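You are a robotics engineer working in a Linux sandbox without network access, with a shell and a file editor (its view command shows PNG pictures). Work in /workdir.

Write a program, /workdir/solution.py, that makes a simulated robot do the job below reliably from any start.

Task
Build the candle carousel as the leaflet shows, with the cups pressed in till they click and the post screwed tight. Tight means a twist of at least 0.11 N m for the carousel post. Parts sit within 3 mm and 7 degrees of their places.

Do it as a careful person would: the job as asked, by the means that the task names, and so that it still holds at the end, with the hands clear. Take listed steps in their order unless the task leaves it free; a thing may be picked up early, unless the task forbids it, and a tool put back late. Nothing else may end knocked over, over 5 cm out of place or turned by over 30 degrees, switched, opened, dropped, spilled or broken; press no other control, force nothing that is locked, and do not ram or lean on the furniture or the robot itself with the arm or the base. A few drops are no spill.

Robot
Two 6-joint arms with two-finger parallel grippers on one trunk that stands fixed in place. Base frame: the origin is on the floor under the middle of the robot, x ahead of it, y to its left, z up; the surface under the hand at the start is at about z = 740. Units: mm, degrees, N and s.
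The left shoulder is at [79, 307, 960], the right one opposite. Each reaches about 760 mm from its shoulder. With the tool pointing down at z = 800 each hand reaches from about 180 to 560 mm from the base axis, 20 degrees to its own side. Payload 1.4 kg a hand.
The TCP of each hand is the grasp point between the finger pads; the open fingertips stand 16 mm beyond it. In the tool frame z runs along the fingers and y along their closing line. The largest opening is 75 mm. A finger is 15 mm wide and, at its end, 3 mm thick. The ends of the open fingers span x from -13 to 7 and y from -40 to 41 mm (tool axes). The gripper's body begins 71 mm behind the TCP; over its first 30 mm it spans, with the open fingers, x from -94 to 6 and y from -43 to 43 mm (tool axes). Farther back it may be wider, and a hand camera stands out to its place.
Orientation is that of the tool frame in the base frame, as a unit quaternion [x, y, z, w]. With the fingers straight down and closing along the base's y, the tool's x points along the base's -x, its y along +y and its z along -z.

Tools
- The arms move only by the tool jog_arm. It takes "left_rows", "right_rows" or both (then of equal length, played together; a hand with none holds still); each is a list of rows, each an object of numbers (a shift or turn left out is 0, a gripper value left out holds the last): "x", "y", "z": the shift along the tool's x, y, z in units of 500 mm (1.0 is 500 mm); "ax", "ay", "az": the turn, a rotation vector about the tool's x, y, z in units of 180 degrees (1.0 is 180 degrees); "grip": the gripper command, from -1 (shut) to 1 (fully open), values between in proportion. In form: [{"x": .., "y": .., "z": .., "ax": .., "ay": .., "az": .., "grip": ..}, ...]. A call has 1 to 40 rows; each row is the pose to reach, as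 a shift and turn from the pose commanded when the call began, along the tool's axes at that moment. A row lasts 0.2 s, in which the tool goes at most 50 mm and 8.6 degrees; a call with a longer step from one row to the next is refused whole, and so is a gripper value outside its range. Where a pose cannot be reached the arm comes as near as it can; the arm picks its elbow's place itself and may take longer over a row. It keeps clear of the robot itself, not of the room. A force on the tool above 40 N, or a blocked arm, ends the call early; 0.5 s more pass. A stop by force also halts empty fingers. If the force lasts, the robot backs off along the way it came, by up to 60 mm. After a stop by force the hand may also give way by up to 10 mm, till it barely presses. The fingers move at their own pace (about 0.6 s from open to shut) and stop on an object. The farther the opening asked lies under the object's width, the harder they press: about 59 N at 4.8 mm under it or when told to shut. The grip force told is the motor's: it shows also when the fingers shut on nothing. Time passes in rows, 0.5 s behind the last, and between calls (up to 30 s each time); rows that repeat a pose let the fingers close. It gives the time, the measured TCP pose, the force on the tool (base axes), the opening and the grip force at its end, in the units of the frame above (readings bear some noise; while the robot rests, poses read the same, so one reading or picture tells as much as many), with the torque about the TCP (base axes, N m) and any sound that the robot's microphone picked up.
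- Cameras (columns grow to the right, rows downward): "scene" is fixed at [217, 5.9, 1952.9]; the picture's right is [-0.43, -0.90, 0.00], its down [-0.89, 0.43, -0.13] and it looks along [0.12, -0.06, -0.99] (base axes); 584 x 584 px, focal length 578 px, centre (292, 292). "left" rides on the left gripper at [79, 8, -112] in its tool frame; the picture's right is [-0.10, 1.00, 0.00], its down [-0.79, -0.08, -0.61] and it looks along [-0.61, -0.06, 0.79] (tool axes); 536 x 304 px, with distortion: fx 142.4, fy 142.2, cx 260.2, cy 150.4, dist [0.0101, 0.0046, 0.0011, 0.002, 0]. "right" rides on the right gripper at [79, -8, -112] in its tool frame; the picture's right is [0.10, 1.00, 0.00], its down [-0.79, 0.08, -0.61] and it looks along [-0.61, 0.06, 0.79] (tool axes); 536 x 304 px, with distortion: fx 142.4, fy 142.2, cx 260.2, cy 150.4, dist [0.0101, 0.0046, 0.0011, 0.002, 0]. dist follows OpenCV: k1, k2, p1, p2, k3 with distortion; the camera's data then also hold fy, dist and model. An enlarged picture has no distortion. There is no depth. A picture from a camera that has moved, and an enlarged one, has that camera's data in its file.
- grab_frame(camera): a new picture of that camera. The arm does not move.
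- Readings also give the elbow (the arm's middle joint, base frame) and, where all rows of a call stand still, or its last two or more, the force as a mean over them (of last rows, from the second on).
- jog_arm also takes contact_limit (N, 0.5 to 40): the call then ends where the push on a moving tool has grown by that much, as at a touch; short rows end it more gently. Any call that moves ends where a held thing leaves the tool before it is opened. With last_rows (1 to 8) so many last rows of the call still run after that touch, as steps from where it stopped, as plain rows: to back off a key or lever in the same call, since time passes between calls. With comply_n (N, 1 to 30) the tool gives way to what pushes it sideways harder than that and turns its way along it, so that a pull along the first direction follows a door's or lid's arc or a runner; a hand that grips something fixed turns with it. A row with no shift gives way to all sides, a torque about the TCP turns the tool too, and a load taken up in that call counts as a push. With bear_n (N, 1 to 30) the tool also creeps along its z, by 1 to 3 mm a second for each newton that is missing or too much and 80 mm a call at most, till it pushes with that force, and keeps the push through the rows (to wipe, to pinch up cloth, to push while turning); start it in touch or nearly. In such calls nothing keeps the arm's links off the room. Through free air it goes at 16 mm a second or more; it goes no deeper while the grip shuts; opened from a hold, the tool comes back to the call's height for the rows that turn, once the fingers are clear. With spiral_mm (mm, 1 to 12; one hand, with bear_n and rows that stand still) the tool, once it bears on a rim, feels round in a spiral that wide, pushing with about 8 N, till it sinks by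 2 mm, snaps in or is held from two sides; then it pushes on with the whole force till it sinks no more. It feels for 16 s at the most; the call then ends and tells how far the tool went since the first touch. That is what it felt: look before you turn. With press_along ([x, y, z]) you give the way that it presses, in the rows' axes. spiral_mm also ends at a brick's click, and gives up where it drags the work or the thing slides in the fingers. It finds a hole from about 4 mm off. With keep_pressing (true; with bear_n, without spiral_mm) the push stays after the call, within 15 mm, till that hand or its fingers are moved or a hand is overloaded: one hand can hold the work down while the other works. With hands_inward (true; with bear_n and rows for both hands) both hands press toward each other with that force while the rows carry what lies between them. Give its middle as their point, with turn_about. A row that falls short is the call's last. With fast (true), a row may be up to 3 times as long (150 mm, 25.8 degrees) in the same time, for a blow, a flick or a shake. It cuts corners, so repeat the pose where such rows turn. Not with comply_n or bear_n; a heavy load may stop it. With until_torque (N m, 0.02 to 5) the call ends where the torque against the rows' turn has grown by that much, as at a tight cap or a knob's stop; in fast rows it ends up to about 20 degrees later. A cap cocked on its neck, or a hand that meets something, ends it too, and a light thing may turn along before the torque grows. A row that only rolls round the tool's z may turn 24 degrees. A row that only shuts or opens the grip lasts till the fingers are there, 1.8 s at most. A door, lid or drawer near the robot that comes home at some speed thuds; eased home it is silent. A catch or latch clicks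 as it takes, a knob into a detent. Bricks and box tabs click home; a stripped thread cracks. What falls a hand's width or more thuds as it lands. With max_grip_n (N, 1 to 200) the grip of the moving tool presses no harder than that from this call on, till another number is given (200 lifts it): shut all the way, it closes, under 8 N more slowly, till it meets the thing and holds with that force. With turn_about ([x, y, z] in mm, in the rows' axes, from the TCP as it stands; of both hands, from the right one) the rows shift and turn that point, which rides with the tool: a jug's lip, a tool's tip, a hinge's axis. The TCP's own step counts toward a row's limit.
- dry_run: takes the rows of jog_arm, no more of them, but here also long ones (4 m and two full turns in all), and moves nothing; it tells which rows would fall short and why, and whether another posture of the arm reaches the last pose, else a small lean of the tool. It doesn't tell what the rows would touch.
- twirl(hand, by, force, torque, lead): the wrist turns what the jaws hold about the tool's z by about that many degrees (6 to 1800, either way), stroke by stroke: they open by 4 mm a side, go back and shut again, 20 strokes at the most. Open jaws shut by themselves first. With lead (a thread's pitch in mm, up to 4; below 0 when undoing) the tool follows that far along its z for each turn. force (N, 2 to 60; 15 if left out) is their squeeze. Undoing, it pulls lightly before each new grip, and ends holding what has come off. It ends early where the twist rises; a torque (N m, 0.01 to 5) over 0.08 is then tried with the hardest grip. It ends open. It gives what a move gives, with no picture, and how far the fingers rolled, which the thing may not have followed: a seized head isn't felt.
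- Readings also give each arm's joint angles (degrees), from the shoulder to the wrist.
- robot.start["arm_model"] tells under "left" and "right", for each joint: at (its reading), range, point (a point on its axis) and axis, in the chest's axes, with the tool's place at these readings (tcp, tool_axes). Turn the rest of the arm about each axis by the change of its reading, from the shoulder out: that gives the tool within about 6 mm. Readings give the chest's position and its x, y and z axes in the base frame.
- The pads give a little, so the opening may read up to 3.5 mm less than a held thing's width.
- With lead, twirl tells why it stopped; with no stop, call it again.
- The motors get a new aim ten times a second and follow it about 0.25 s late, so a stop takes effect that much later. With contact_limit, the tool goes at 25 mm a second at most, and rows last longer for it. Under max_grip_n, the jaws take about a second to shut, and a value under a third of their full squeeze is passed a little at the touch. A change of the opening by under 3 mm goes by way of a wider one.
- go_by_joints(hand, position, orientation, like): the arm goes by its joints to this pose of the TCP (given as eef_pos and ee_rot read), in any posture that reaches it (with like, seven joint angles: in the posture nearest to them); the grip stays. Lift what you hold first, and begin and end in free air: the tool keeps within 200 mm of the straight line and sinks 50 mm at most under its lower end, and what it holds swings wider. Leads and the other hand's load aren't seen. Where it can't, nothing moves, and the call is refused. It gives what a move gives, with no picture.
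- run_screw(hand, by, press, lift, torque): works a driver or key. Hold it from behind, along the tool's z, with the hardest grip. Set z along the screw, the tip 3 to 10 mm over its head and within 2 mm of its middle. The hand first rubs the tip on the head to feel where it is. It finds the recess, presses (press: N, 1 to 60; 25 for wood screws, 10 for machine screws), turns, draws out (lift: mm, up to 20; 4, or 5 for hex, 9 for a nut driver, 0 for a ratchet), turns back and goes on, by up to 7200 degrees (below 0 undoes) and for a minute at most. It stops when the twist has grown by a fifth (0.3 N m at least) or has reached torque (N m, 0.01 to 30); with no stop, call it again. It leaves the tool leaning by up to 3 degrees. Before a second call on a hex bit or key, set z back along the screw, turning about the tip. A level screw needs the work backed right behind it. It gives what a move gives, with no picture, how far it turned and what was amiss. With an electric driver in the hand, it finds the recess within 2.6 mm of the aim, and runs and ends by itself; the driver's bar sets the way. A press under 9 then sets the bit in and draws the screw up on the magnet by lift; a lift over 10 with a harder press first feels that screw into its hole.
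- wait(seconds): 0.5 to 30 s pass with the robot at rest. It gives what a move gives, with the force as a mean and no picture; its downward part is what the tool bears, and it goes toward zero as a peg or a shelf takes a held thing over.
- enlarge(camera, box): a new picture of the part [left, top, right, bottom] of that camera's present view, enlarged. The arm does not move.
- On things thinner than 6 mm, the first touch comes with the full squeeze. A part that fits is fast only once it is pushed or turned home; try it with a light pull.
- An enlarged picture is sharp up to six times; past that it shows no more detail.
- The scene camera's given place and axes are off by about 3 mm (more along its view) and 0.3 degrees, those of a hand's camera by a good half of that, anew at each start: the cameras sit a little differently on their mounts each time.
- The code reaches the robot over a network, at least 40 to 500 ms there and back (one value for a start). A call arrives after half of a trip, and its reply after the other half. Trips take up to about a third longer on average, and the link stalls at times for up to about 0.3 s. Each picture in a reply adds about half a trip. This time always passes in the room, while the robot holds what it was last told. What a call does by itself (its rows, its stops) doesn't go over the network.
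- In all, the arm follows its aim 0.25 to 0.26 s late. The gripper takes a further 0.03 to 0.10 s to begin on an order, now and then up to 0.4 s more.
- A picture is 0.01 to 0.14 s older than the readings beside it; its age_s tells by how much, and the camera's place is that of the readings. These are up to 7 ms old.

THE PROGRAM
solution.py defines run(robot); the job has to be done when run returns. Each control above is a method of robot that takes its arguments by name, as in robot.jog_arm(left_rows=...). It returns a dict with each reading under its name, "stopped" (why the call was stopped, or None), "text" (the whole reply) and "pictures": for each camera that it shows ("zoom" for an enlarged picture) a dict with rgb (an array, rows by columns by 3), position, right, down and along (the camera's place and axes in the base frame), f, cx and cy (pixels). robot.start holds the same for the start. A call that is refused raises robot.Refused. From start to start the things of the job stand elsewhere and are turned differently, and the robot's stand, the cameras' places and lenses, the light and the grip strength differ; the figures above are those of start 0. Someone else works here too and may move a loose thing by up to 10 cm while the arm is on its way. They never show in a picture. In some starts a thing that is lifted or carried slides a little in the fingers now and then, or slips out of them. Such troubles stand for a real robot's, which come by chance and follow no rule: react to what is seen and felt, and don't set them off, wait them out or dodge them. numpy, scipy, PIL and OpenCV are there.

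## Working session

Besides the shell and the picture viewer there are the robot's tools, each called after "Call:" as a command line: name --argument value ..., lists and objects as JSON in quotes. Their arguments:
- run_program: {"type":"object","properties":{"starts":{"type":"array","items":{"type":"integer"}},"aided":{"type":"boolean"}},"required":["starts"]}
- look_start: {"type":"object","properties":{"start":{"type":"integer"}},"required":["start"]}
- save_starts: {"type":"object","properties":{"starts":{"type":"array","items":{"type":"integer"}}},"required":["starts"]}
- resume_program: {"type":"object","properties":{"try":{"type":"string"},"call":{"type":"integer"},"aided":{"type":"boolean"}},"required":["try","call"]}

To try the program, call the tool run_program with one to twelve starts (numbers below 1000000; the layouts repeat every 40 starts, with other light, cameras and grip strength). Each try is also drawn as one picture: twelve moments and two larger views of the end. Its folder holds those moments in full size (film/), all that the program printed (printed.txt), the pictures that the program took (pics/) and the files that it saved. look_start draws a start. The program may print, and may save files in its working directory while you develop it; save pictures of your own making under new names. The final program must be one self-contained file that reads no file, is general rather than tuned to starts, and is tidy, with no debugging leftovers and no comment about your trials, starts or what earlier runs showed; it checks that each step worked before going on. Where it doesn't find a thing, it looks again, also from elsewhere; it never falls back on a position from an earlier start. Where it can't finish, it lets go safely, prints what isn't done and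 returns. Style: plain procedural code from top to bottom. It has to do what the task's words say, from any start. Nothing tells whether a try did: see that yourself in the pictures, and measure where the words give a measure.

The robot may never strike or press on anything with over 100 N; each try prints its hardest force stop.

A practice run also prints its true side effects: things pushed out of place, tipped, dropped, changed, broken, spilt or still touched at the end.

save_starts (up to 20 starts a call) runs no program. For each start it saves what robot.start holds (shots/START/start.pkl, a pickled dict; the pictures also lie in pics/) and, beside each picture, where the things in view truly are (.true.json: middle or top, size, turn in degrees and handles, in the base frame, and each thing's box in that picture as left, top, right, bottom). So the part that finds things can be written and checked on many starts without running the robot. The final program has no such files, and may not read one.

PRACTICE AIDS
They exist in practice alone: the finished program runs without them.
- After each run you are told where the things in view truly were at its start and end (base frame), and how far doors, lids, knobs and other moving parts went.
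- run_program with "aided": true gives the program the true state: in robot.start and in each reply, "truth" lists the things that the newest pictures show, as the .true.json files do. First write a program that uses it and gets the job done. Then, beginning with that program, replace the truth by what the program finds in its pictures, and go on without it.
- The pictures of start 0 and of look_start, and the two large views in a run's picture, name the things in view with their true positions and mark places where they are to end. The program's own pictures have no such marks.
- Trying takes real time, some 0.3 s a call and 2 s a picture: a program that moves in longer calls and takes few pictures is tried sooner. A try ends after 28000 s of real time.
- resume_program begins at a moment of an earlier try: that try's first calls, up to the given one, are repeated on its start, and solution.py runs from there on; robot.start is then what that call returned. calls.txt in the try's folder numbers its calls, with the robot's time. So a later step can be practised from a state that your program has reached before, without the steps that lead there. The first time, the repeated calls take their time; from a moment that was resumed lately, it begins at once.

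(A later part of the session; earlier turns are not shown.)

```bash
cd /workdir && cat src/3_vision.py src/4_arm.py
```

```text
# ---------------------------------------------------------------- pictures

# Log red/green, log blue/green and log brightness, each against the table's.
COLOURS = {"table": (0.0, 0.0, -0.1), "dark": (0.19, -0.2, -0.6), "white": (0.21, -0.27, 0.35),
           "wood": (0.34, -0.5, 0.3), "brown": (0.44, -0.44, -0.15), "brass": (0.43, -1.05, -0.1),
           "red": (1.05, -0.12, -0.3)}
GREY = np.array([0.18, -0.19])
GRIPPER_BODY = [slab((-94, 6), (-62, 62), (-101, -55)), lathe((32, -160), (32, -101)) - [44, 0, 0]]


def colour_shares(camera, rgb):
    """For each pixel, how likely it is to show each of the colours."""
    log = np.log(cv2.GaussianBlur(rgb.astype(np.float32), (0, 0), 0.8) + 6)
    tone = np.dstack([log[..., 0] - log[..., 1], log[..., 2] - log[..., 1], log.mean(2)])
    blue = tone[..., 1] - tone[..., 0] > 0.22
    if blue.mean() > 0.1 or ("table tone", camera) not in state:
        state["table tone", camera] = np.median(tone[blue], 0)
    tone -= state["table tone", camera]
    likelihood = {"steel": 0.0}
    for colour, (red, blue, light) in COLOURS.items():
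        way = np.array([red, blue]) - GREY
        strength = norm(way)
        way /= strength
        spread = 0.03 + 0.2 * strength, 0.025 + 0.06 * strength, 0.45
        a, b = tone[..., 0] - red, tone[..., 1] - blue
        distance = ((a * way[0] + b * way[1]) / spread[0]) ** 2 + ((b * way[0] - a * way[1]) / spread[1]) ** 2
        distance += ((tone[..., 2] - light) / spread[2]) ** 2
        likelihood[colour] = (1 + distance / 8) ** -5.5 / np.prod(spread)
    total = sum(likelihood.values())
    shares = {colour: (value / total).astype(np.float32) for colour, value in likelihood.items()}
    shares["steel"] = shares["dark"] + shares["white"]
    return shares


def camera_pose(raw):
    axes = Rotation.from_matrix(np.column_stack([raw["right"], raw["down"], raw["along"]]))
    return pose_of(axes.as_matrix(), raw["position"])


def project(picture, points):
    seen = put(inv(picture["eye"]), points)
    return seen[..., :2] / np.maximum(seen[..., 2:], 5.0) * picture["f"] + picture["centre"]


def on_level(picture, pixel, height):
    """Where the ray through a pixel meets a level plane."""
    ray = picture["eye"][:3, :3] @ np.r_[(pixel - picture["centre"]) / picture["f"], 1]
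    return picture["eye"][:3, 3] + ray * (height - picture["eye"][2, 3]) / min(ray[2], -0.02)


def pixel_size(picture, point):
    return max(put(inv(picture["eye"]), [point])[0, 2], 20.0) / picture["f"]


def fill(canvas, pixels, value):
    outline = cv2.convexHull(np.round(np.clip(pixels - 0.5, -4000, 4000) * 8).astype(np.int32))
    cv2.fillConvexPoly(canvas, outline, value, cv2.LINE_8, 3)


def develop(camera, raw):
    """Prepare an enlarged picture: the camera's true pose, the colours and what the hand hides."""
    picture = dict(eye=camera_pose(raw), f=raw["f"], centre=np.array([raw["cx"], raw["cy"]]), fingers=[],
                   shares=colour_shares(camera, raw["rgb"]), hidden=np.zeros(raw["rgb"].shape[:2], np.uint8),
                   lab=cv2.GaussianBlur(cv2.cvtColor(raw["rgb"].astype(np.float32) / 255, cv2.COLOR_RGB2Lab),
                                        (0, 0), 0.8))
    if camera in HANDS:
        arm = state[camera]
        picture["joints"] = joints_for(camera, shift(*arm["root"]) @ picture["eye"] @ inv(arm["told mount"]))
        picture["tool"] = tool_at(camera, picture["joints"] + arm["offsets"])
        picture["eye"] = picture["tool"] @ arm["mount"]
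        for corners in [solid[0] for solid in finger_solids(opening_of(camera))] + GRIPPER_BODY:
            corners = put(picture["tool"], corners)
            picture["fingers"].append(ConvexHull(corners).equations)
            fill(picture["hidden"], project(picture, corners), 1)
    shelf = SHELF["point"][SHELF["solid"] == 0]
    shelf = shelf[put(inv(picture["eye"]), shelf)[:, 2] > 20]
    if len(shelf):
        fill(picture["hidden"], project(picture, shelf), 1)
    return picture


def snap(camera, points, margin=8.0):
    """An enlarged picture that takes in the given points."""
    native = state["robot"].start["pictures"][camera]
    eye = tool_of(camera) @ state[camera]["mount"] if camera in HANDS else camera_pose(native)
    view = dict(eye=eye, f=native["f"], centre=np.array([native["cx"], native["cy"]]))
    size = np.array(native["rgb"].shape[1::-1], float)
    pixels = np.clip(project(view, points), 0, size)
    half = np.ptp(pixels, axis=0) / 2 + margin / pixel_size(view, np.mean(points, 0))
    half = size / 2 * np.clip(np.max(2 * half / size), 1 / 6, 0.8)
    middle = np.clip((pixels.min(0) + pixels.max(0)) / 2, half, size - half)
    box = [round(float(value), 1) for value in (*(middle - half), *(middle + half))]
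    return develop(camera, state["robot"].enlarge(camera=camera, box=box)["pictures"]["zoom"])


# ---------------------------------------------------------------- fitting a model to the edges in a picture

def behind(planes, eye, points, grow):
    """Which points a convex solid, grown a little, hides from the eye."""
    height = points @ planes[:, :3].T + planes[:, 3] - grow
    rate = (eye - points) @ planes[:, :3].T
    cross = -height / np.where(abs(rate) < 1e-9, 1e-9, rate)
    return np.min(np.where(rate >= 0, cross, 1), 1) > np.max(np.where(rate < 0, cross, 0), 1) + 1e-4


def visible_edges(model, pose, picture, around):
    """The model's edge points that the picture shows, which of them are outline, and the outline's share in view."""
    eye = picture["eye"][:3, 3]
    own_eye = put(inv(pose), [eye])[0]
    front = [np.sum((own_eye - model["point"]) * model[face], 1) > 0 for face in ("first", "second")]
    outline = front[0] != front[1]
    crease = (np.sum(model["first"] * model["second"], 1) < 0.8) | (model["solid"] < 0)
    index = np.flatnonzero(outline | front[0] & crease)
    for number, planes in enumerate(model["planes"]):
        own = np.maximum(model["solid"][index], 0) == number
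        index = index[own | ~behind(planes, own_eye, model["point"][index], -0.05)]
    whole = outline[index].sum()
    pixels = project(picture, put(pose, model["point"][index]))
    index = index[np.all((pixels > 3) & (pixels < np.array(picture["hidden"].shape[::-1]) - 3), 1)]
    for planes in picture["fingers"]:
        index = index[~behind(planes, eye, put(pose, model["point"][index]), 1.0)]
    ray = put(pose, [model["middle"]])[0] - eye
    for thing in around:
        other, way = MODELS[thing["kind"]], middle_of(thing) - eye
        if norm(way - ray * np.clip(way @ ray / (ray @ ray), 0, 1)) < other["radius"] + model["radius"]:
            into = inv(thing["pose"])
            for planes in other["planes"]:
                index = index[~behind(planes, put(into, [eye])[0], put(into @ pose, model["point"][index]), 0.5)]
    return index, outline[index], outline[index].sum() / max(whole, 1)


def find_edges(model, pose, picture, index, outline, reach):
    """Look across each edge point for the picture's edge: how far off it lies (mm), and how clear it is."""
    points = put(pose, model["point"][index])
    sight = points - picture["eye"][:3, 3]
    across = np.cross(model["along"][index] @ pose[:3, :3].T, sight)
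    across /= norm(across, axis=1, keepdims=True) + 1e-9
    outward = (model["first"] + model["second"])[index] @ pose[:3, :3].T
    across *= np.where(np.sum(across * outward, 1) < 0, -1, 1)[:, None]
    pixels = project(picture, points)
    normal = project(picture, points + model["along"][index] @ pose[:3, :3].T * 0.01) - pixels
    normal = normal[:, ::-1] * [1, -1] / (norm(normal, axis=1, keepdims=True) + 1e-12)
    per_mm = np.sum((project(picture, points + across * 0.01) - pixels) * normal, 1) * 100
    normal *= np.sign(per_mm)[:, None]
    steps = np.arange(-np.ceil(reach) - 2, np.ceil(reach) + 2.1, 0.5)
    lines = (pixels[:, None] + normal[:, None] * steps[:, None] - 0.5).astype(np.float32)

    def sample(image):
        return cv2.remap(image, lines, None, cv2.INTER_LINEAR, borderMode=cv2.BORDER_REPLICATE)

    lab = sample(picture["lab"])
    slope = norm(lab[:, 2:] - lab[:, :-2], axis=2)
    before, here, after = slope[:, 2:-4], slope[:, 3:-3], slope[:, 4:-2]
    clear = np.minimum(here / 6, 1) * (here >= before) * (here >= after)
    colours = np.array([colour for _, colour in model["solids"]])[model["solid"][index]]
    for colour in set(colours):
        own, rows = sample(picture["shares"][colour]), outline & (colours == colour)
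        clear[rows] *= np.minimum((0.2 + own[rows, :-8]) * (1.4 - own[rows, 8:]), 1)
    hole = model["solid"][index] < 0
    inward = np.sum(across * (model["along"][index] @ turn(Z, 90)[:3, :3].T @ pose[:3, :3].T), 1)
    darker = (lab[:, :-8, 0] - lab[:, 8:, 0]) * np.sign(inward)[:, None]
    clear[hole] *= np.clip(darker[hole] / 8, 0, 1)
    best = np.argmax(clear * np.exp(-(steps[4:-4] / reach) ** 2), 1)
    before, here, after, clear = (a[np.arange(len(best)), best] for a in (before, here, after, clear))
    offset = steps[4:-4][best] + np.clip(0.25 * (before - after) / np.minimum(before - 2 * here + after, -1e-6), -1, 1)
    return points, across, offset / np.maximum(abs(per_mm), 1e-6), clear


def fit(model, guess, picture, spread, reach, around=(), axes=None, prior=None):
    """Move a model onto its edges in the picture, from up to reach mm off; gives its pose and a quality of 0 to 1.

    The spread tells how far it may shift along and turn about the given axes, away from the prior pose.
    """
    prior = guess if prior is None else prior
    middle = put(guess, [model["middle"]])[0]
    axes = shift(*middle) if axes is None else axes
    pixel = pixel_size(picture, middle)
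    lever = np.eye(6)
    lever[:3, 3:] = np.radians(np.cross(axes[:3, 3] - guess[:3, 3], np.eye(3)))
    to_axes = np.kron(np.eye(2), axes[:3, :3].T) @ lever / np.array(spread, float)[:, None]
    firm = to_axes.T @ to_axes
    pose, quality = guess, 0.0
    for search in np.r_[np.geomspace(max(reach / pixel, 2.5), 2.5, 6), 2.0, 2.0]:
        index, outline, share = visible_edges(model, pose, picture, around)
        if outline.sum() < 8:
            return pose, 0.0
        points, across, offset, clear = find_edges(model, pose, picture, index, outline, search)
        jacobian = np.c_[across, np.radians(np.cross(points - pose[:3, 3], across))]
        back = np.r_[prior[:3, 3] - pose[:3, 3], as_step(prior @ inv(pose))[3:]]
        noise = np.hypot(0.15, 0.2 * search * pixel)
        trust = clear * model["length"][index] / 4 * np.where(outline | (model["solid"][index] < 0), 1, 0.3)
        step = np.zeros(6)
        for width in (3, 2, 1.5, 1.5):
            weight = trust / noise ** 2 / (1 + ((offset - jacobian @ step) / (width * noise)) ** 2) ** 2
            step = np.linalg.solve(jacobian.T @ (jacobian * weight[:, None]) + firm,
                                   jacobian.T @ (weight * offset) + firm @ back)
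        pose = pose_of(from_step(step)[:3, :3] @ pose[:3, :3], pose[:3, 3] + step[:3])
        hit = np.minimum(clear * 3, 1) * (abs(offset - jacobian @ step) < max(0.9 * pixel, 0.45))
        counted = model["length"][index] * (outline | (model["solid"][index] < 0))
        quality = hit @ counted / counted.sum() * min(1.0, share / 0.25)
    return pose, quality


# ---------------------------------------------------------------- searching a picture for a shape

def match(model, poses, picture, reach, around=()):
    """Slide each of the poses level by up to reach mm, to where its colours fit best; best poses first."""
    middles = put(poses, [model["middle"]])[:, 0]
    pixel = pixel_size(picture, middles.mean(0))
    shrink = max(1.0, model["radius"] / pixel / 28)
    corners = project(picture, put(poses, model["corners"])) / shrink
    border = int(np.ceil(reach / pixel / shrink))
    low = np.floor(corners.min((0, 1))) - 3
    size = (np.ceil(corners.max((0, 1))) + 3 - low).astype(int)
    if size.max() > 400:
        return []
    warp = np.c_[np.eye(2) / shrink, border - low + 0.5 / shrink - 0.5]
    hidden = picture["hidden"].copy()
    colours = sorted({colour for _, colour in model["solids"]})
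    for thing in around:
        for points, colour in MODELS[thing["kind"]]["solids"]:
            if colour in colours and thing["kind"] != "leaflet":
                fill(hidden, project(picture, put(thing["pose"], points)), 1)

    def window(image):
        image = cv2.GaussianBlur(image * (1 - hidden), (0, 0), 0.4 * shrink)
        return cv2.warpAffine(image, warp, tuple(size + 2 * border))

    shares = picture["shares"]
    own = sum(shares[colour] for colour in colours if colour != "steel")
    gains = [window(shares[colour] - 0.3 - 0.7 * shares["table"]) for colour in colours] + [window(-0.7 * own)]
    gains += [window(0.3 - own)] if len(model["holes"]) else []
    ends = np.cumsum([len(points) for points, _ in model["solids"]])[:-1]
    found = []
    for pose, middle, pixels in zip(poses, middles, corners - low):
        labels = np.zeros(size[::-1], np.uint8)
        depths = [norm(put(pose, points).mean(0) - picture["eye"][:3, 3]) for points, _ in model["solids"]]
        pieces = np.split(pixels, ends)
        for k in np.argsort(depths)[::-1]:
            fill(labels, pieces[k], 1 + colours.index(model["solids"][k][1]))
        labels[(cv2.dilate(labels, np.ones((5, 5))) > 0) & (labels == 0)] = len(colours) + 1
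        if pose[:3, 2] @ (picture["eye"][:3, 3] - middle) > 0:
            for hole in model["holes"]:
                fill(labels, project(picture, put(pose, hole[-1])) / shrink - low, len(colours) + 2)
        score = sum(cv2.matchTemplate(gain, (labels == 1 + k).astype(np.float32), cv2.TM_CCORR)
                    for k, gain in enumerate(gains))
        _, best, _, place = cv2.minMaxLoc(score)
        pixel_found = project(picture, [middle])[0] + (np.array(place) - border) * shrink
        found.append((best, shift(*(on_level(picture, pixel_found, middle[2]) - middle)) @ pose))
    return [pose for _, pose in sorted(found, key=lambda entry: -entry[0])]


def patches(picture, colour, height, least_area):
    """The patches of one colour on the table that no known thing explains, as pixel count and place."""
    hidden = picture["hidden"].copy()
    for thing in things:
        for points, _ in MODELS[thing["kind"]]["solids"]:
            fill(hidden, project(picture, put(thing["pose"], points)), 1)
    mask = (picture["shares"][colour] > 0.5) & (cv2.dilate(hidden, np.ones((5, 5))) == 0)
    mask = cv2.morphologyEx(mask.astype(np.uint8), cv2.MORPH_OPEN, np.ones((3, 3)))
    _, _, stats, centres = cv2.connectedComponentsWithStats(mask)
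    found = []
    for pixels, centre in zip(stats[1:, cv2.CC_STAT_AREA], centres[1:]):
        place = on_level(picture, centre + 0.5, TABLE + height)
        on_table = np.all((place[:2] > state["table"][0]) & (place[:2] < state["table"][1]))
        if on_table and pixels * pixel_size(picture, place) ** 2 > least_area:
            found.append((pixels, place))
    return found


# ---------------------------------------------------------------- moving an arm

FRICTION = np.array([0.13, 0.25, 0.2, 0.2, 0.17, 0.2])      # how far each joint stays behind its command
STIFFNESS = np.array([80.0, 80, 80, 11, 10, 10])            # N m per radian
FULL_OPENING = 75.0


def call(control, **arguments):
    state["reading"] = getattr(state["robot"], control)(**arguments)
    return state["reading"]


def joints_of(hand):
    return np.delete(state["reading"][hand + "_joint angles"], 2) + state[hand]["offsets"]


def tool_of(hand):
    return tool_at(hand, joints_of(hand))


def opening_of(hand):
    return state["reading"][hand + "_grip_width"]


def row_of(pose):
    step = as_step(pose)
    return dict(zip(("x", "y", "z", "ax", "ay", "az"), map(float, np.r_[step[:3] / 500, step[3:] / 180])))


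def subdivide(hand, path, millimetres, degrees):
    """Cut a path of joint angles into steps in which the tool goes no farther than this."""
    fine = [np.asarray(path[0])]
    for start, end in zip(path, path[1:]):
        tools = tool_at(hand, np.linspace(start, end, 9))
        steps = inv(tools[:-1]) @ tools[1:]
        angles = Rotation.from_matrix(steps[:, :3, :3]).magnitude()
        count = 8 * max(norm(steps[:, :3, 3], axis=1).max() / millimetres, np.degrees(angles.max()) / degrees)
        fine += list(np.linspace(start, end, int(count) + 2)[1:])
    return np.array(fine)


def give(hand, joints, force):
    """How far the soft joints must be sent beyond a posture, to press straight down with the fingertips."""
    nudged = tool_at(hand, joints[..., None, :] + np.vstack([np.zeros(6), np.eye(6) * 0.01]))
    heights = put(nudged, [(0, 0, 10)])[..., 0, 2] / 1000
    return np.degrees(force * (heights[..., :1] - heights[..., 1:]) / np.radians(0.01) / STIFFNESS)


def aim_of(hand):
    """The posture that the next move starts from: in free air the measured one, in touch the one last aimed at."""
    return joints_of(hand) if state[hand]["force"] is None else state[hand]["aim"]


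def follow(hand, path, pace=35.0, force=None, **options):
    """Drive through these joint angles, making up for the joints' friction; in touch, press down with a force."""
    arm = state[hand]
    path = subdivide(hand, [aim_of(hand), *path], pace, min(6.5, pace))
    pushes = give(hand, path, force or 0.0)
    ramp = int(np.ceil(abs((force or 0.0) - (arm["force"] or 0.0)) / 2))
    pushes = np.vstack([np.linspace(arm["push"], pushes[0], ramp + 1), pushes[1:]])
    path = np.vstack([np.tile(path[0], (ramp, 1)), path])
    for first in range(0, len(path) - 1, 36):
        origin = inv(tool_at(hand, path[first] - arm["offsets"] + arm["slack"] + arm["push"]))
        rows = []
        for k in range(first + 1, min(first + 37, len(path))):
            slack = np.clip(arm["slack"] + 3 * (path[k] - path[k - 1]), -FRICTION, FRICTION)
            rows.append(row_of(origin @ tool_at(hand, path[k] - arm["offsets"] + slack + pushes[k])))
            arm.update(aim=path[k], slack=slack, push=pushes[k], force=force)
        if call("jog_arm", **{hand + "_rows": rows + rows[-1:]}, **options)["stopped"]:
            arm.update(slack=np.zeros(6), push=np.zeros(6), force=None)
            return state["reading"]["stopped"]
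    return None


def line_to(hand, goal):
    """The joint angles along a straight move of the tool."""
    start = tool_at(hand, aim_of(hand))
    step = as_step(inv(start) @ goal)
    count = int(max(norm(step[:3]) / 8, norm(step[3:]) / 4)) + 1
    path = joints_for(hand, np.array([start @ from_step(step * (k + 1) / count) for k in range(count)]))
    if not np.all(joint_room(hand, path) > 0):
        raise Trouble("out of the arm's reach")
    return path


def drive(hand, path, pace, force=None):
    stopped = follow(hand, path, pace, force)
    if stopped:
        raise Trouble(f"the {hand} arm was stopped: {stopped}")


def move(hand, goal, pace=12.0, force=None):
    drive(hand, line_to(hand, goal), pace, force)


def settle(hand, goal, within, blocked=6.0):
    """Move straight, then correct by the readings; if the hand stays far behind, something is in its way."""
    for _ in range(3):
        move(hand, goal)
        miss = norm((tool_of(hand) - goal)[:3, 3] * [1, 1, 0.6])
        if miss > blocked:
            state[hand]["force"] = 0.0
            relax(hand)
            raise Trouble(f"something is in the way of the {hand} hand")
        if miss < within:
            return


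def relax(hand):
    """Take the push off the hand, leaving it where it has got to."""
    if state[hand]["force"] is not None:
        follow(hand, [joints_of(hand)], 12.0)


def set_fingers(hand, opening, squeeze=200):
    grip = float(np.clip(2 * opening / FULL_OPENING - 1, -1, 1))
    call("jog_arm", **{hand + "_rows": [dict(grip=grip)]}, max_grip_n=squeeze)
    return opening_of(hand)


# ---------------------------------------------------------------- keeping clear

SHELF = make_model([(slab((-80, 170), (-430, 430), (812, 877)), "dark"),
                    (lathe((45, 877), (45, 1500), count=12), "dark")]
                   + [(lathe((58, 877), (58, 1015), count=12) + [60, y, 0], "dark") for y in (-300, 300)], step=30)
FOREARM_BALLS = np.array([(0, 0, 0, 48)] + [(x, 0, ELBOW_OFFSET, 42) for x in (20, 70, 120, 170, 210)], float)
WRIST_BALLS = np.array([(0, -22, 0, 42), (0, 22, 0, 42), (25, 0, 50, 40), (WRIST, 0, 55, 42), (WRIST, 0, 0, 38)], float)
BODY_BALLS = np.array([(x, y, -84, 18) for x in (-80, -56, -32, -8) for y in (-36, -12, 12, 36)]
                      + [(-44, 0, z, 32) for z in (-115, -140)], float)


def finger_balls(opening):
    """Balls (x, y, z, radius) that fill the fingers, in the tool frame."""
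    balls = []
    for z in (14.8, 12.5, 10, 7, 4, 0, -4, -9, -15, -22, -30, -40, -50, -60):
        back = np.interp(z, (-57, -45, -12, 14, 16), (-90, -60, -29, -8, -6))
        inner, outer = np.interp(z, (-60, -12, 14), (2.3, 0.7, 0.25)), np.interp(z, (-60, -12, 15), (27, 7.4, 2.7))
        radius = (outer - inner) / 2
        for x in np.linspace(back + radius, 6.3 - radius, 2 + int((6.3 - back - 2 * radius) / max(4, 1.7 * radius))):
            balls += [(x, side * (opening / 2 + inner + radius), z, radius) for side in (-1, 1)]
    return np.array(balls)


def hand_balls(hand, opening):
    """The whole hand, thickened the more the farther from the fingertips."""
    camera = state[hand]["mount"][:3, 3]
    stalk = [(x, camera[1], -112, 9) for x in (5, 20, 35, 50, 62)] + [(*camera, 16)]
    balls = np.vstack([finger_balls(opening), BODY_BALLS, stalk])
    balls[:, 3] += 0.025 * norm(balls[:, :3] - [0, 0, 14], axis=1)
    return balls


def part_balls(kind, in_hand):
    points = MODELS[kind]["point"]
    points = put(in_hand, points[np.unique(np.round(points / 5), axis=0, return_index=True)[1]])
    return np.c_[points, np.ones(len(points))]


def arm_balls(hand, joints, carried):
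    """Centres and radii of the balls that fill forearm, wrist and what the wrist carries."""
    _, fore, wrist, tool = links(hand, joints)
    groups = (fore, FOREARM_BALLS), (wrist, WRIST_BALLS), (tool, carried)
    return (np.concatenate([put(frame, balls[:, :3]) for frame, balls in groups], -2),
            np.concatenate([balls[:, 3] for _, balls in groups]))


def model_gaps(centres, radii, obstacles, far=25.0):
    """For each set of balls, its gap to the nearest of the obstacles (model, pose)."""
    gaps = np.full(len(centres), far)
    reach = radii[:, None] + far
    low, high = (centres - reach).min(1), (centres + reach).max(1)
    for model, pose in obstacles:
        for (corners, _), planes in zip(model["solids"], model["planes"]):
            corners = put(pose, corners)
            sets = np.flatnonzero(np.all((high > corners.min(0)) & (low < corners.max(0)), 1))
            near = np.all(abs(centres[sets] - (corners.min(0) + corners.max(0)) / 2)
                          < np.ptp(corners, axis=0) / 2 + reach, 2)
            row, ball = np.nonzero(near)
            if len(row):
                points = put(inv(pose), centres[sets[row], ball])
                np.minimum.at(gaps, sets[row], np.max(points @ planes[:, :3].T + planes[:, 3], 1) - radii[ball])
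    return gaps


def placed(some_things):
    return [(MODELS[thing["kind"]], thing["pose"]) for thing in some_things]


def other_hand(hand):
    return HANDS[1 - HANDS.index(hand)]


def parked(hand):
    return joints_for(hand, shift(300, 390 * SIDE[hand], 1060) @ pointing(20 * SIDE[hand], 20))


def gaps_at(hand, joints, carried, around, other_joints=None):
    """For each posture, the arm's gap to things, wall and robot, and its height over the table."""
    centres, radii = arm_balls(hand, joints, carried)
    heights = np.min(centres[..., 2] - radii, 1) - state["floor"]
    gaps = model_gaps(centres, radii, placed(around) + [(SHELF, np.eye(4))])
    gaps = np.minimum(gaps, state["wall"] - np.max(centres[..., 1] + radii, 1))
    centres, radii = centres[:, radii > 14], radii[radii > 14]
    other = other_hand(hand)
    other_joints = parked(other) if other_joints is None else other_joints
    other_centres, other_radii = arm_balls(other, other_joints, hand_balls(other, FULL_OPENING))
    for centre, radius in zip(other_centres[other_radii > 14], other_radii[other_radii > 14]):
        gaps = np.minimum(gaps, np.min(norm(centres - centre, axis=2) - radii, 1) - radius - 30)
    own = put(inv(links(hand, joints)[0]), centres[:, len(FOREARM_BALLS):])
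    own[..., 2] -= np.clip(own[..., 2], 0, UPPER_ARM)
    gaps = np.minimum(gaps, np.min(norm(own, axis=2) - radii[len(FOREARM_BALLS):], 1) - 45)
    return np.c_[gaps, heights]


def carried_by(hand):
    arm = state[hand]
    load = [part_balls(arm["load"]["kind"], arm["in hand"])] if arm["load"] else []
    return np.vstack([hand_balls(hand, opening_of(hand))] + load)


def joint_room(hand, joints):
    """How many degrees a posture is from the nearest joint limit or the stretched elbow."""
    told = joints - state[hand]["offsets"]
    room = np.minimum(told - JOINT_LOW, JOINT_HIGH - told)
    room[..., 2] = np.minimum(room[..., 2], told[..., 2] - 33)
    return np.nan_to_num(room.min(-1), nan=-1.0)


def route(hand, goal):
    """A path of joint angles through free air to the goal posture."""
    start, carried, around = joints_of(hand), carried_by(hand), others(state[hand]["load"])
    ends, other_joints = np.array([start, goal]), joints_of(other_hand(hand))
    end_tools, end_gaps = tool_at(hand, ends), gaps_at(hand, ends, carried, around, other_joints)

    def clear(joints):
        """Wide gaps are asked for, except close to an end that is tight itself."""
        away = norm(tool_at(hand, joints)[:, None, :3, 3] - end_tools[:, :3, 3], axis=2)
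        wanted = np.min(end_gaps - 1.5 + np.maximum(away[..., None] - 12, 0) * [0.12, 0.4], 1)
        return np.all(gaps_at(hand, joints, carried, around, other_joints) >= np.minimum(wanted, [16, 60]), 1)

    if clear(subdivide(hand, ends, 8, 3)).all():
        return [goal]
    rises = shift(z=np.array([25.0, 60, 110, 170, 240]))[:, None] @ end_tools
    backs = end_tools @ shift(z=-np.array([30.0, 70, 130]))[:, None]
    nodes = np.vstack([joints_for(hand, rises).reshape(-1, 6), joints_for(hand, backs).reshape(-1, 6)])
    for count, scatter in ((40, 10), (120, 18), (300, 28)):
        between = start + dice.uniform(-0.1, 1.1, (count, 1)) * (goal - start)
        nodes = np.vstack([nodes, between + dice.normal([0, -scatter, -scatter / 2, 0, 0, 0], scatter, (count, 6))])
        nodes = nodes[joint_room(hand, nodes) > 3]
        nodes = nodes[clear(nodes)]
        points = np.vstack([ends, nodes])
        lengths = norm((points[:, None] - points) * [1, 1, 0.8, 0.5, 0.5, 0.4], axis=2) + 5
        checked = set()
        while len(checked) < 2 * count:
            before = dijkstra(lengths, indices=0, return_predecessors=True)[1]
            if before[1] < 0:
                break
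            chain = [1]
            while chain[0] != 0:
                chain.insert(0, before[chain[0]])
            for edge in zip(chain, chain[1:]):
                if edge not in checked:
                    checked.add(edge)
                    if not clear(subdivide(hand, points[list(edge)], 8, 3)).all():
                        lengths[edge] = lengths[edge[::-1]] = np.inf
                        break
            else:
                return list(points[chain[1:]])
    raise Trouble(f"no free way for the {hand} arm")


def travel(hand, goal):
    """Take the arm through free air to the goal posture."""
    drive(hand, route(hand, goal), 35.0 if state[hand]["load"] is None else 25.0)


def park(hand):
    if norm(joints_of(hand) - parked(hand)) > 12:
        travel(hand, parked(hand))
```

```bash
cd /workdir && cat src/5_survey.py src/6_x.py
```

```text
# ---------------------------------------------------------------- finding the things

def resting(height, pitch=0.0, roll=0.0):
    return shift(z=TABLE + height) @ turn(Y, pitch) @ turn(X, roll)


ALL_ROUND = np.arange(0.0, 360, 12)
# How each kind can lie on the table, the likeliest way first, and the turns that look different.
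RESTING = {
    "base": [(resting(BASE_HEIGHT), np.arange(0.0, 90, 7.5))],
    "full rack": [(resting(0), np.arange(0.0, 360, 6))],
    "vane rack": [(resting(0), np.arange(0.0, 180, 4))],
    "hub": [(resting(17), np.arange(0.0, 60, 7.5)), (resting(26.4, 143), ALL_ROUND[::2]), (resting(27, 180), [0])],
    "cup": [(resting(12), [0]), (resting(16, 180), [0]), (resting(13.3, 45.5), ALL_ROUND[::2]),
            (resting(16.1, 116), ALL_ROUND[::2])],
    "candle": [(resting(6.5, 90), ALL_ROUND), (resting(0), [0])],
    "post": [(resting(10, 90), np.arange(0.0, 360, 6)), (resting(0), [0])],
    "vane": [(resting(*way), ALL_ROUND) for way in ((6.2, -3.7, -76), (26, 0, 0), (7, -8.3, 90), (18.5, 6.6, 144),
                                                    (11.5, 11, 10), (12, -20, -35), (22, 15, -70))],
}
# The colour that gives each kind away, its height, its least area, and how far it may lie from the middle.
CLUES = {"base": ("brown", 20, 7000, 45), "full rack": ("wood", 25, 2500, 90), "vane rack": ("wood", 25, 2500, 90),
         "hub": ("brown", 20, 1500, 25), "cup": ("brass", 15, 150, 18), "candle": ("red", 8, 150, 25),
         "post": ("wood", 10, 1000, 50), "vane": ("steel", 15, 130, 32)}
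GOOD_FIT = 0.55


def corners_of(thing):
    return put(thing["pose"], MODELS[thing["kind"]]["corners"])


def resting_ways(kind, place, around):
    """How a thing of this kind may lie at a place: only vanes and what has fallen lie in more than one way."""
    if kind not in state["fallen"] and kind != "vane":
        return RESTING[kind][:1]
    levels = [0.0] + [height for support, height in (("base", BASE_HEIGHT), ("vane rack", 26), ("candle rack", 28))
                      if kind in state["fallen"] and model_gaps(place[None, None], np.zeros(1), placed(
                          [thing for thing in around if thing["kind"] == support]))[0] < 20]
    return [(shift(z=level) @ rest, yaws) for level in levels for rest, yaws in RESTING[kind]]


def recognise(kind, picture, place, around, reach=None):
    """The pose and quality of the best fitting thing of this kind near a place."""
    model, best = MODELS[kind], (None, 0.0)
    for rank, (rest, yaws) in enumerate(resting_ways(kind, place, around)):
        turns = turn(Z, np.array(yaws, float))
        middles = put(turns @ rest, [model["middle"]])[:, 0]
        poses = shift(*(on_level(picture, project(picture, [place])[0], middles[0, 2]) - middles).T) @ turns @ rest
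        loose = (3, 1.5, 1.5) if tilt_of(rest) < 1 and kind != "base" else (8, 6, 6)
        spread, search = (15, 15, *loose, 15), 2.5 + model["radius"] / 12
        for guess in match(model, poses, picture, reach or CLUES[kind][3], around)[:2]:
            pose, quality = fit(model, guess, picture, spread, search, around)
            if len(yaws) > 1 and len(model["holes"]) and tilt_of(pose) < 15:
                guess = (match(model, pose @ turns, picture, 2, around) + [pose])[0]
                pose, quality = fit(model, guess, picture, spread, search, around)
            if quality - 0.05 * (rank > 0) > best[1]:
                best = pose, quality - 0.05 * (rank > 0)
        if best[1] > 0.85:
            break
    return best


def collect(kind, count, pictures):
    """Add things of one kind that the pictures show, the best seen first, till there are this many."""
    colour, height, area, _ = CLUES[kind]
    clues = [(pixels, place, picture) for picture in pictures for pixels, place in patches(picture, colour, height, area)]
    found = []
    for _, place, picture in sorted(clues, key=lambda clue: -clue[0])[:40]:
        if all(norm(place - seen) > 22 or merit < 0.55 for merit, _, seen in found):
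            pose, quality = recognise(kind, picture, place, things)
            if quality > GOOD_FIT:
                found.append((quality - 0.25 * pixel_size(picture, place), pose, place))
    model = MODELS[kind]
    for _, pose, _ in sorted(found, key=lambda entry: -entry[0]):
        middle = put(pose, [model["middle"]])[0]
        apart = all(norm(middle - middle_of(thing)) > 25 for thing in all_of(kind))
        if apart and len(all_of(kind)) < count:
            add_thing(kind, pose)
    return len(all_of(kind)) == count


def look_at(hand, point, distance, unlike=()):
    """Bring the hand's camera to where it sees a point from steeply above, and otherwise than from the given postures."""
    bearing = np.degrees(np.arctan2(*(point - arm_root(hand)[:3, 3])[1::-1]))
    swing, tilt, off_axis, farther = grid(np.arange(-90, 91, 22.5), np.arange(-40, 51, 6), (10, 17, 24),
                                          (1, 1.1, 1.25, 1.45, 1.7))
    tools = pointing(bearing + swing, tilt)
    sight = (tools @ turn(Y, -off_axis))[:, :3, 2]
    tools[:, :3, 3] = point - sight * (distance * farther)[:, None] - put(tools, [state[hand]["mount"][:3, 3]])[:, 0]
    joints = joints_for(hand, tools)
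    cost = np.degrees(np.arccos(-sight[:, 2])) + 50 * (farther - 1) + 0.15 * abs(swing) + 0.2 * off_axis
    for posture in unlike:
        cost += 80 * np.exp(-(norm(joints - posture, axis=1) / 70) ** 2)
    usable = np.flatnonzero(joint_room(hand, joints) > 5)
    gaps = gaps_at(hand, joints[usable], carried_by(hand), others(state[hand]["load"])) if len(usable) else 0
    usable = usable[np.all(gaps > np.array([20, 60 if state["floor"] == TABLE else 0]), -1)]
    if not len(usable):
        raise Trouble(f"the {hand} camera cannot be brought to look there")
    best = joints[usable[np.argmin(cost[usable])]]
    park(other_hand(hand))
    travel(hand, best)
    return best


def nearer_hand(point):
    return "left" if point[1] > 0 else "right"


def table_pictures(round_number):
    """Pictures that cover the table; each round looks from other places."""
    pictures = []
    for hand in HANDS:
        for x in (230, 400, 570):
            spot = np.array([x, 280 * SIDE[hand], TABLE]) + (dice.uniform(-70, 70, 3) * [1, 1.5, 0] if round_number else 0)
            seen = state.setdefault(("seen from", hand, x), [])
            seen.append(look_at(hand, spot, 340, seen[-2:]))
            pictures += [snap(hand, spot + slab((-110, 160), ys, [0])) for ys in ((-400, 30), (-30, 400))]
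    return pictures


def map_table(pictures):
    """Find the table's edges, the wall beside it and the leaflet on it, from where the table's colour shows."""
    xs, ys = np.arange(60.0, 1040, 4), np.arange(-900.0, 800, 4)
    cells = np.column_stack(grid(xs, ys, [TABLE]))
    blue = np.zeros((len(xs), len(ys)), np.float32)
    for picture in pictures:
        pixels = project(picture, cells).reshape(len(xs), len(ys), 2).astype(np.float32)
        blue = np.maximum(blue, cv2.remap(picture["shares"]["table"] * (1 - picture["hidden"]), pixels, None,
                                          cv2.INTER_LINEAR))
    across, along = ys[(blue > 0.6).sum(0) > 35], xs[(blue > 0.6).sum(1) > 50]
    state["table"] = np.array([[min(along.min(), 170), across.min()], [along.max() + 100, across.max()]])
    state["wall"] = across.max() + 100
    foot = np.ones((21, 121), np.float32)
    foot[10:, 8:-8] = -1
    best = []
    for yaw in np.arange(-12.0, 13, 2):
        canvas = cv2.warpAffine(np.pad(foot, ((15, 15), (0, 0))), cv2.getRotationMatrix2D((60, 25), yaw, 1), (121, 51))
        _, score, _, (column, row) = cv2.minMaxLoc(cv2.matchTemplate(blue - 0.5, canvas, cv2.TM_CCORR)[100:])
        best.append((score, xs[100 + row + 25] - 6, ys[column + 60], yaw))
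    _, x, y, yaw = max(best)
    add_thing("leaflet", shift(x, y, TABLE) @ turn(Z, yaw))


def find_all(wanted, pictures):
    """Collect the wanted numbers of things; while some are missing, look again from elsewhere."""
    for round_number in range(1, 5):
        if all([len(all_of(kind)) == count or collect(kind, count, pictures) for kind, count in wanted.items()]):
            return True
        if round_number < 4:
            pictures += table_pictures(round_number)
            pictures += [snap("scene", slab((x, x + 330), (y, y + 330), [TABLE])) for x in (150, 450)
                         for y in (-690, -380, -70, 240)] if round_number == 2 else []
    return False


# ---------------------------------------------------------------- calibration

def set_up(robot):
    state.clear()
    things.clear()
    state.update(robot=robot, reading=robot.start, floor=TABLE + 232, wall=560.0, sightings=[], fallen=set(),
                 table=np.array([[90.0, -850], [1000, 700]]))
    for hand in HANDS:
        arm = state[hand] = dict(offsets=np.zeros(6), root=np.zeros(3), slack=np.zeros(6), push=np.zeros(6), force=None,
                                 load=None)
        arm["mount"] = arm["told mount"] = inv(tool_of(hand)) @ camera_pose(robot.start["pictures"][hand])


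def calibrate_camera(hand):
    """Find where the camera really sits on the hand, from how it sees the fingertips."""
    picture = snap(hand, put(tool_of(hand), slab((-30, 6), (-48, 48), (-20, 16))))
    picture["fingers"] = []
    model = make_model(finger_solids(opening_of(hand))[:2], step=0.8)
    guesses = picture["tool"] @ shift(*grid((-2.5, 2.5), (-2.5, 2.5), [0]))
    pose, quality = max((fit(model, guess, picture, (3, 3, 3, 0.02, 0.02, 0.02), 4, prior=picture["tool"])
                         for guess in guesses), key=lambda result: result[1])
    if quality > 0.4:
        state[hand]["mount"] = inv(pose) @ picture["eye"]
    return quality > 0.4


def solve_offsets(base):
    """Choose the offsets of the arms' joints and roots so that all sightings agree on one base, lying level."""
    def base_pose(values):
        return shift(values[18], values[19], TABLE + BASE_HEIGHT) @ turn(Z, values[20])

    def errors(values):
        parts = []
        for hand, joints, seen in state["sightings"]:
            own = values[:18].reshape(2, 9)[HANDS.index(hand)]
            error = inv(base_pose(values)) @ shift(*(own[6:] - state[hand]["root"])) @ tool_at(hand, joints + own[:6])
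            error = error @ seen @ turn(Z, -90 * np.round(yaw_of(error @ seen) / 90))
            parts.append(as_step(error) / [1, 1, 1, 0.35, 0.35, 0.45])
        return np.concatenate(parts + [values[:18] / np.tile([1.5, 2, 2, 3, 3, 3, 12, 12, 8], 2)])

    start = [np.r_[state[hand]["offsets"], state[hand]["root"]] for hand in HANDS]
    start = np.r_[np.ravel(start), base["pose"][:2, 3], yaw_of(base["pose"])]
    values = least_squares(errors, start, loss="soft_l1", f_scale=1.5).x
    for hand, own in zip(HANDS, values[:18].reshape(2, 9)):
        state[hand].update(offsets=own[:6], root=own[6:])
    base["pose"] = base_pose(values)


def calibrate_arm(hand, base, distances):
    """Look at the base from several sides and distances, and correct the joints' readings by it."""
    postures = [joints + state[hand]["offsets"] for side, joints, _ in state["sightings"] if side == hand]
    sighted = 0
    for distance in distances * 2:
        postures.append(look_at(hand, base["pose"][:3, 3], distance, postures))
        picture = snap(hand, corners_of(base), 15 if sighted else 40)
        pose, quality = recognise("base", picture, middle_of(base), others(base), 60)
        if quality > GOOD_FIT:
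            pose, quality = fit(MODELS["base"], pose, picture, (30, 30, 30, 10, 10, 10), 2, others(base))
            state["sightings"].append((hand, picture["joints"], inv(picture["tool"]) @ pose))
            solve_offsets(base)
            sighted += 1
        if sighted == len(distances):
            return
    if sighted < 2:
        raise Trouble(f"the {hand} camera does not see the base well enough")


def survey():
    """Calibrate both arms and find everything on the table."""
    for hand in HANDS:
        follow(hand, [joints_of(hand) - [0, 10, 0, 0, 0, 0]])
    for hand in HANDS:
        park(hand)
    for hand in HANDS:
        set_fingers(hand, FULL_OPENING)
        for x in (400, 300, 500):
            look_at(hand, np.array([x, 100 * SIDE[hand], TABLE]), 400)
            if calibrate_camera(hand):
                break
        else:
            raise Trouble(f"the {hand} camera does not see the fingers")
    if not find_all({"base": 1}, [snap("right", slab((280, 680), (-300, 200), [TABLE]))]):
        raise Trouble("the base was not found")
    base = all_of("base")[0]
    for hand in HANDS[::-1]:
        calibrate_arm(hand, base, [340, 340, 400, 340])
    state["floor"] = TABLE + 212
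    pictures = table_pictures(0)
    map_table(pictures)
    complete = find_all({"full rack": 1, "vane rack": 1, "hub": 1, "cup": 4, "vane": 6}, pictures)
    if not all_of("full rack"):
        raise Trouble("the rack with the candles was not found")
    rack = all_of("full rack")[0]
    rack["kind"] = "candle rack"
    for kind, seat in [("post", RACKED_POST)] + [("candle", seat) for seat in RACKED_CANDLES]:
        add_thing(kind, rack["pose"] @ seat, rack)
    state["floor"] = TABLE
    for hand in HANDS[::-1]:
        calibrate_arm(hand, base, [220, 220, 260])
    return complete


# ---------------------------------------------------------------- choosing grasps

PAD = np.array([(-6, 0, 16), (4.7, 0, 16), (6.3, 0, 14), (6.3, 0, -12), (-29, 0, -12), (-8, 0, 14)])


def pinches(kind, frame, width, floor, depth=9.5, leans=np.arange(-50, 111, 10)):
    """Grasps (tool pose, width) that close along a frame's y and lean from its -z, the fingertips above a floor."""
    tools = pointing(0, leans.astype(float)) @ shift(1, 0, -depth)
    tools = frame @ shift(z=np.maximum(0, floor - put(tools, PAD)[..., 2].min(1))) @ tools
    balls = np.vstack([finger_balls(width + 2), finger_balls(width + FINGER_ROOM), BODY_BALLS])
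    gaps = model_gaps(put(tools, balls[:, :3]), balls[:, 3], [(MODELS[kind], np.eye(4))])
    return [(tool, width) for tool in tools[gaps > 0.3]]


def vane_pinches():
    """Across the block's ends at the two corners that the blade leaves free, across its sides, and from top to peg."""
    grasps = []
    for flip in turn(Z, np.array([0.0, 180])):
        for corner in (shift(0, -2.5, 15) @ turn(X, 35), shift(0, 2.5, 7) @ turn(X, 215)):
            grasps += pinches("vane", corner @ turn(Z, 90) @ flip, 16, -2.3, 11, np.arange(-35, 41, 7.5))
        grasps += pinches("vane", shift(-1, 0, 10) @ flip, 12, -7, leans=np.arange(-30, 61, 15))
        for roll in (90, -90):
            grasps += pinches("vane", shift(z=3) @ turn(X, roll) @ flip, 30, -3, 12, np.arange(-30, 61, 15))
    return grasps


FINGER_ROOM = 12.0       # how much wider than the part the fingers open
GRASPS = {
    "post": pinches("post", shift(z=146), 20, -20),
    "cup": pinches("cup", shift(z=8), 20.8, -6.5) + pinches("cup", shift(z=-10) @ turn(X, 180), 15.8, -3.5, 12),
    "candle": pinches("candle", shift(z=48), 12.5, -20),
    "hub": pinches("hub", shift(z=15), 22, -12),
    "vane": vane_pinches(),
}
# What each part goes on, its seats there, how deep it goes in, and how high above the seat the hand waits.
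PARTS = {
    "post": dict(support="base", seats=[shift(z=4.5)], depth=8, hover=62),
    "cup": dict(support="base", seats=CUP_HOLES @ shift(z=6), depth=6, hover=35),
    "candle": dict(support="cup", seats=[shift(z=2)], depth=14, hover=45),
    "hub": dict(support="post", seats=[shift(z=179)], depth=32, hover=55),
    "vane": dict(support="hub", seats=SOCKETS, depth=12, hover=35),
}


def spins_of(kind, step=15):
    return turn(Z, np.arange(0.0, 1 if kind == "vane" else 360, step))


def rate(hand, tools, width, hover, around):
    """The cost of coming straight down to each of these tool poses; infinite where it cannot be done."""
    joints = joints_for(hand, shift(z=np.array([0, 0.45, 1]) * hover)[:, None] @ tools)
    room = joint_room(hand, joints).min(0)
    usable = np.flatnonzero((room > 3) & (tools[:, 2, 2] < 0.05))
    cost = np.full(len(tools), np.inf)
    if len(usable):
        balls = hand_balls(hand, width + FINGER_ROOM)
        gap, height = gaps_at(hand, joints[:, usable].reshape(-1, 6), balls, around).reshape(3, -1, 2).min(0).T
        sight = tools[usable, :3, :3] @ (state[hand]["mount"][:3, 3] - [0, 0, 10])
        slant = np.degrees(np.arccos(sight[:, 2] / norm(sight, axis=1)))
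        price = (np.maximum(14 - room[usable], 0) ** 2 / 4 + 3 * np.maximum(8 - gap, 0) + np.maximum(slant - 40, 0) ** 2 / 40
                 + (180 - tilt_of(tools[usable])) ** 2 / 150 + abs(joints[0, usable, 4:] - [90, 0]).sum(1) / 30)
        cost[usable] = np.where((gap > 0.5) & (height > 0.5), price, np.inf)
    return cost


def rate_grasps(hand, kind, grasps, poses, around):
    """For each pose of a part and each grasp, the least cost and the tool pose that gives it."""
    costs, best_tools = [], []
    for grasp, width in grasps:
        tools = np.array(poses)[:, None] @ spins_of(kind) @ grasp
        cost = rate(hand, tools.reshape(-1, 4, 4), width, PARTS[kind]["hover"], around).reshape(tools.shape[:2])
        costs.append(cost.min(1))
        best_tools.append(tools[np.arange(len(tools)), cost.argmin(1)])
    return np.stack(costs, 1), np.stack(best_tools, 1)


def free_seats(kind):
    """The supports and seats that still wait for a part of this kind."""
    supports = [thing for thing in all_of(PARTS[kind]["support"]) if thing["done"]]
    return [(support, seat) for support in supports for seat in PARTS[kind]["seats"]
            if all(norm((thing["pose"] - support["pose"] @ seat)[:3, 3]) > 12 for thing in all_of(kind) if thing["done"])]


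# ---------------------------------------------------------------- taking a part

def measure(thing, picture, reach=5.0):
    """Correct a thing's pose by a picture; tells whether it shows where it is expected."""
    pose = thing["pose"]
    level = thing["kind"] != "vane" and tilt_of(pose) < 10
    prior = shift(*pose[:3, 3]) @ turn(Z, yaw_of(pose)) if level else pose
    spread = (4, 4, 1, 0.15, 0.15, 2) if level else (4, 4, 1, 1.5, 1.5, 2)
    pose, quality = fit(MODELS[thing["kind"]], prior, picture, spread, reach, others(thing))
    if quality > GOOD_FIT:
        relocate(thing, pose)
    return quality > GOOD_FIT


def sight(hand, thing, reach=5.0):
    if not measure(thing, snap(hand, corners_of(thing), reach + 3), reach):
        raise Trouble(f"the {thing['kind']} is not where it was seen")


def load_pose(hand):
    return tool_of(hand) @ state[hand]["in hand"]


def sight_load(hand):
    """Find how the part sits between the fingers; it may have slid along them or turned about their closing line."""
    arm = state[hand]
    part = arm["load"]
    relocate(part, load_pose(hand))
    picture = snap(hand, corners_of(part))
    tool = picture["tool"]
    pose, quality = fit(MODELS[part["kind"]], tool @ arm["in hand"], picture, (1.5, 0.6, 1.5, 1, 2, 1.5), 3,
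                        axes=tool @ shift(z=10))
    if quality < GOOD_FIT:
        raise Trouble(f"the {part['kind']} does not show between the fingers")
    arm["in hand"] = inv(tool) @ pose
    relocate(part, pose)


def approach(hand, part, grasp, width):
    """Bring the open fingers round a part, correcting by the camera on the way down."""
    hover = PARTS[part["kind"]]["hover"]
    park(other_hand(hand))
    set_fingers(hand, width + FINGER_ROOM)
    travel(hand, joints_for(hand, shift(z=hover) @ part["pose"] @ grasp))
    sight(hand, part, 8)
    settle(hand, shift(z=hover - 4) @ part["pose"] @ grasp, 3, 25)
    settle(hand, shift(z=14) @ part["pose"] @ grasp, 3)
    sight(hand, part)
    settle(hand, part["pose"] @ grasp, 1.0)


def rise(hand, height):
    move(hand, shift(z=height) @ tool_of(hand))


def clasp(hand, part, width):
    if not width - 4.5 < set_fingers(hand, 0) < width + 2:
        set_fingers(hand, width + FINGER_ROOM)
        rise(hand, PARTS[part["kind"]]["hover"])
        raise Trouble(f"the fingers missed the {part['kind']}")


def pick(hand, part, grasp, width):
    approach(hand, part, grasp, width)
    clasp(hand, part, width)
    part["on"] = None
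    state[hand].update({"load": part, "in hand": inv(grasp), "width": width})
    rise(hand, PARTS[part["kind"]]["hover"])
    sight_load(hand)


def line_up(hand, support, seat, height, within):
    """Hold the part this high above its seat, correcting by what the camera shows of its support."""
    arm = state[hand]
    for _ in range(4):
        sight(hand, support)
        goal = support["pose"] @ shift(z=height) @ seat
        error = as_step(inv(goal) @ load_pose(hand))
        if norm(error[:2]) < within and abs(error[2]) < 3 and norm(error[3:]) < 2:
            return
        move(hand, goal @ inv(arm["in hand"]))


def height_over(hand, goal):
    """How far the part in the hand stays above a goal; the arm bends a little under its push."""
    return load_pose(hand)[2, 3] - goal[2, 3] + 0.2 * (state[hand]["force"] or 0.0)


def let_go(hand):
    arm = state[hand]
    relax(hand)
    part, arm["load"] = arm["load"], None
    set_fingers(hand, arm["width"] + FINGER_ROOM)
    rise(hand, PARTS[part["kind"]]["hover"])


def widest_stroke(post):
    """The hand and the row of grasps round the post, clockwise, that allow the longest turn."""
    best = None, []
    for hand in HANDS:
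        for grasp, width in GRASPS["post"]:
            grasps = turn(Z, np.arange(360.0, -360, -5)) @ grasp
            usable = np.tile(rate(hand, post["pose"] @ grasps[:72], width, 62, others(post)) < 30, 2)
            for run_of in np.split(np.arange(144), np.flatnonzero(~usable)):
                if len(run_of) - 1 > len(best[1]):
                    best = hand, grasps[run_of[1:]]
    return best


def screw(post):
    hand, grasps = widest_stroke(post)
    log('stroke', hand, len(grasps), tilt_of(grasps[0]))
    base = all_of("base")[0]
    approach(hand, post, grasps[0], 20)
    turned = 0
    while turned < 1800:
        clasp(hand, post, 20)
        start = tool_of(hand)
        path = joints_for(hand, shift(*(start - post["pose"] @ grasps[0])[:3, 3]) @ post["pose"] @ grasps)
        drive(hand, path[1:3], 4.0, 14.0)
        rd(hand, 'begin')
        stopped = follow(hand, path[3:], 4.0, 14.0, until_torque=0.18)
        turned += (yaw_of(start) - yaw_of(tool_of(hand))) % 360
        rd(hand, f'turned {turned:.0f}')
        relax(hand)
        rd(hand, 'relaxed')
        set_fingers(hand, 20 + 1.5 * FINGER_ROOM)
        sight(hand, base, 8)
        checkpoint('stroke')
        if stopped:
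            break
        now = np.argmin(norm(joints_for(hand, post["pose"] @ grasps) - joints_of(hand), axis=1))
        drive(hand, joints_for(hand, post["pose"] @ grasps[now::-1]), 20.0)
        sight(hand, post)
        if norm((tool_of(hand) - post["pose"] @ grasps[0])[:2, 3]) > 1.5:
            move(hand, post["pose"] @ grasps[0])
    rise(hand, 62)


def run(robot):
    set_up(robot)
    print(survey())
    all_of("base")[0]["done"] = True
```

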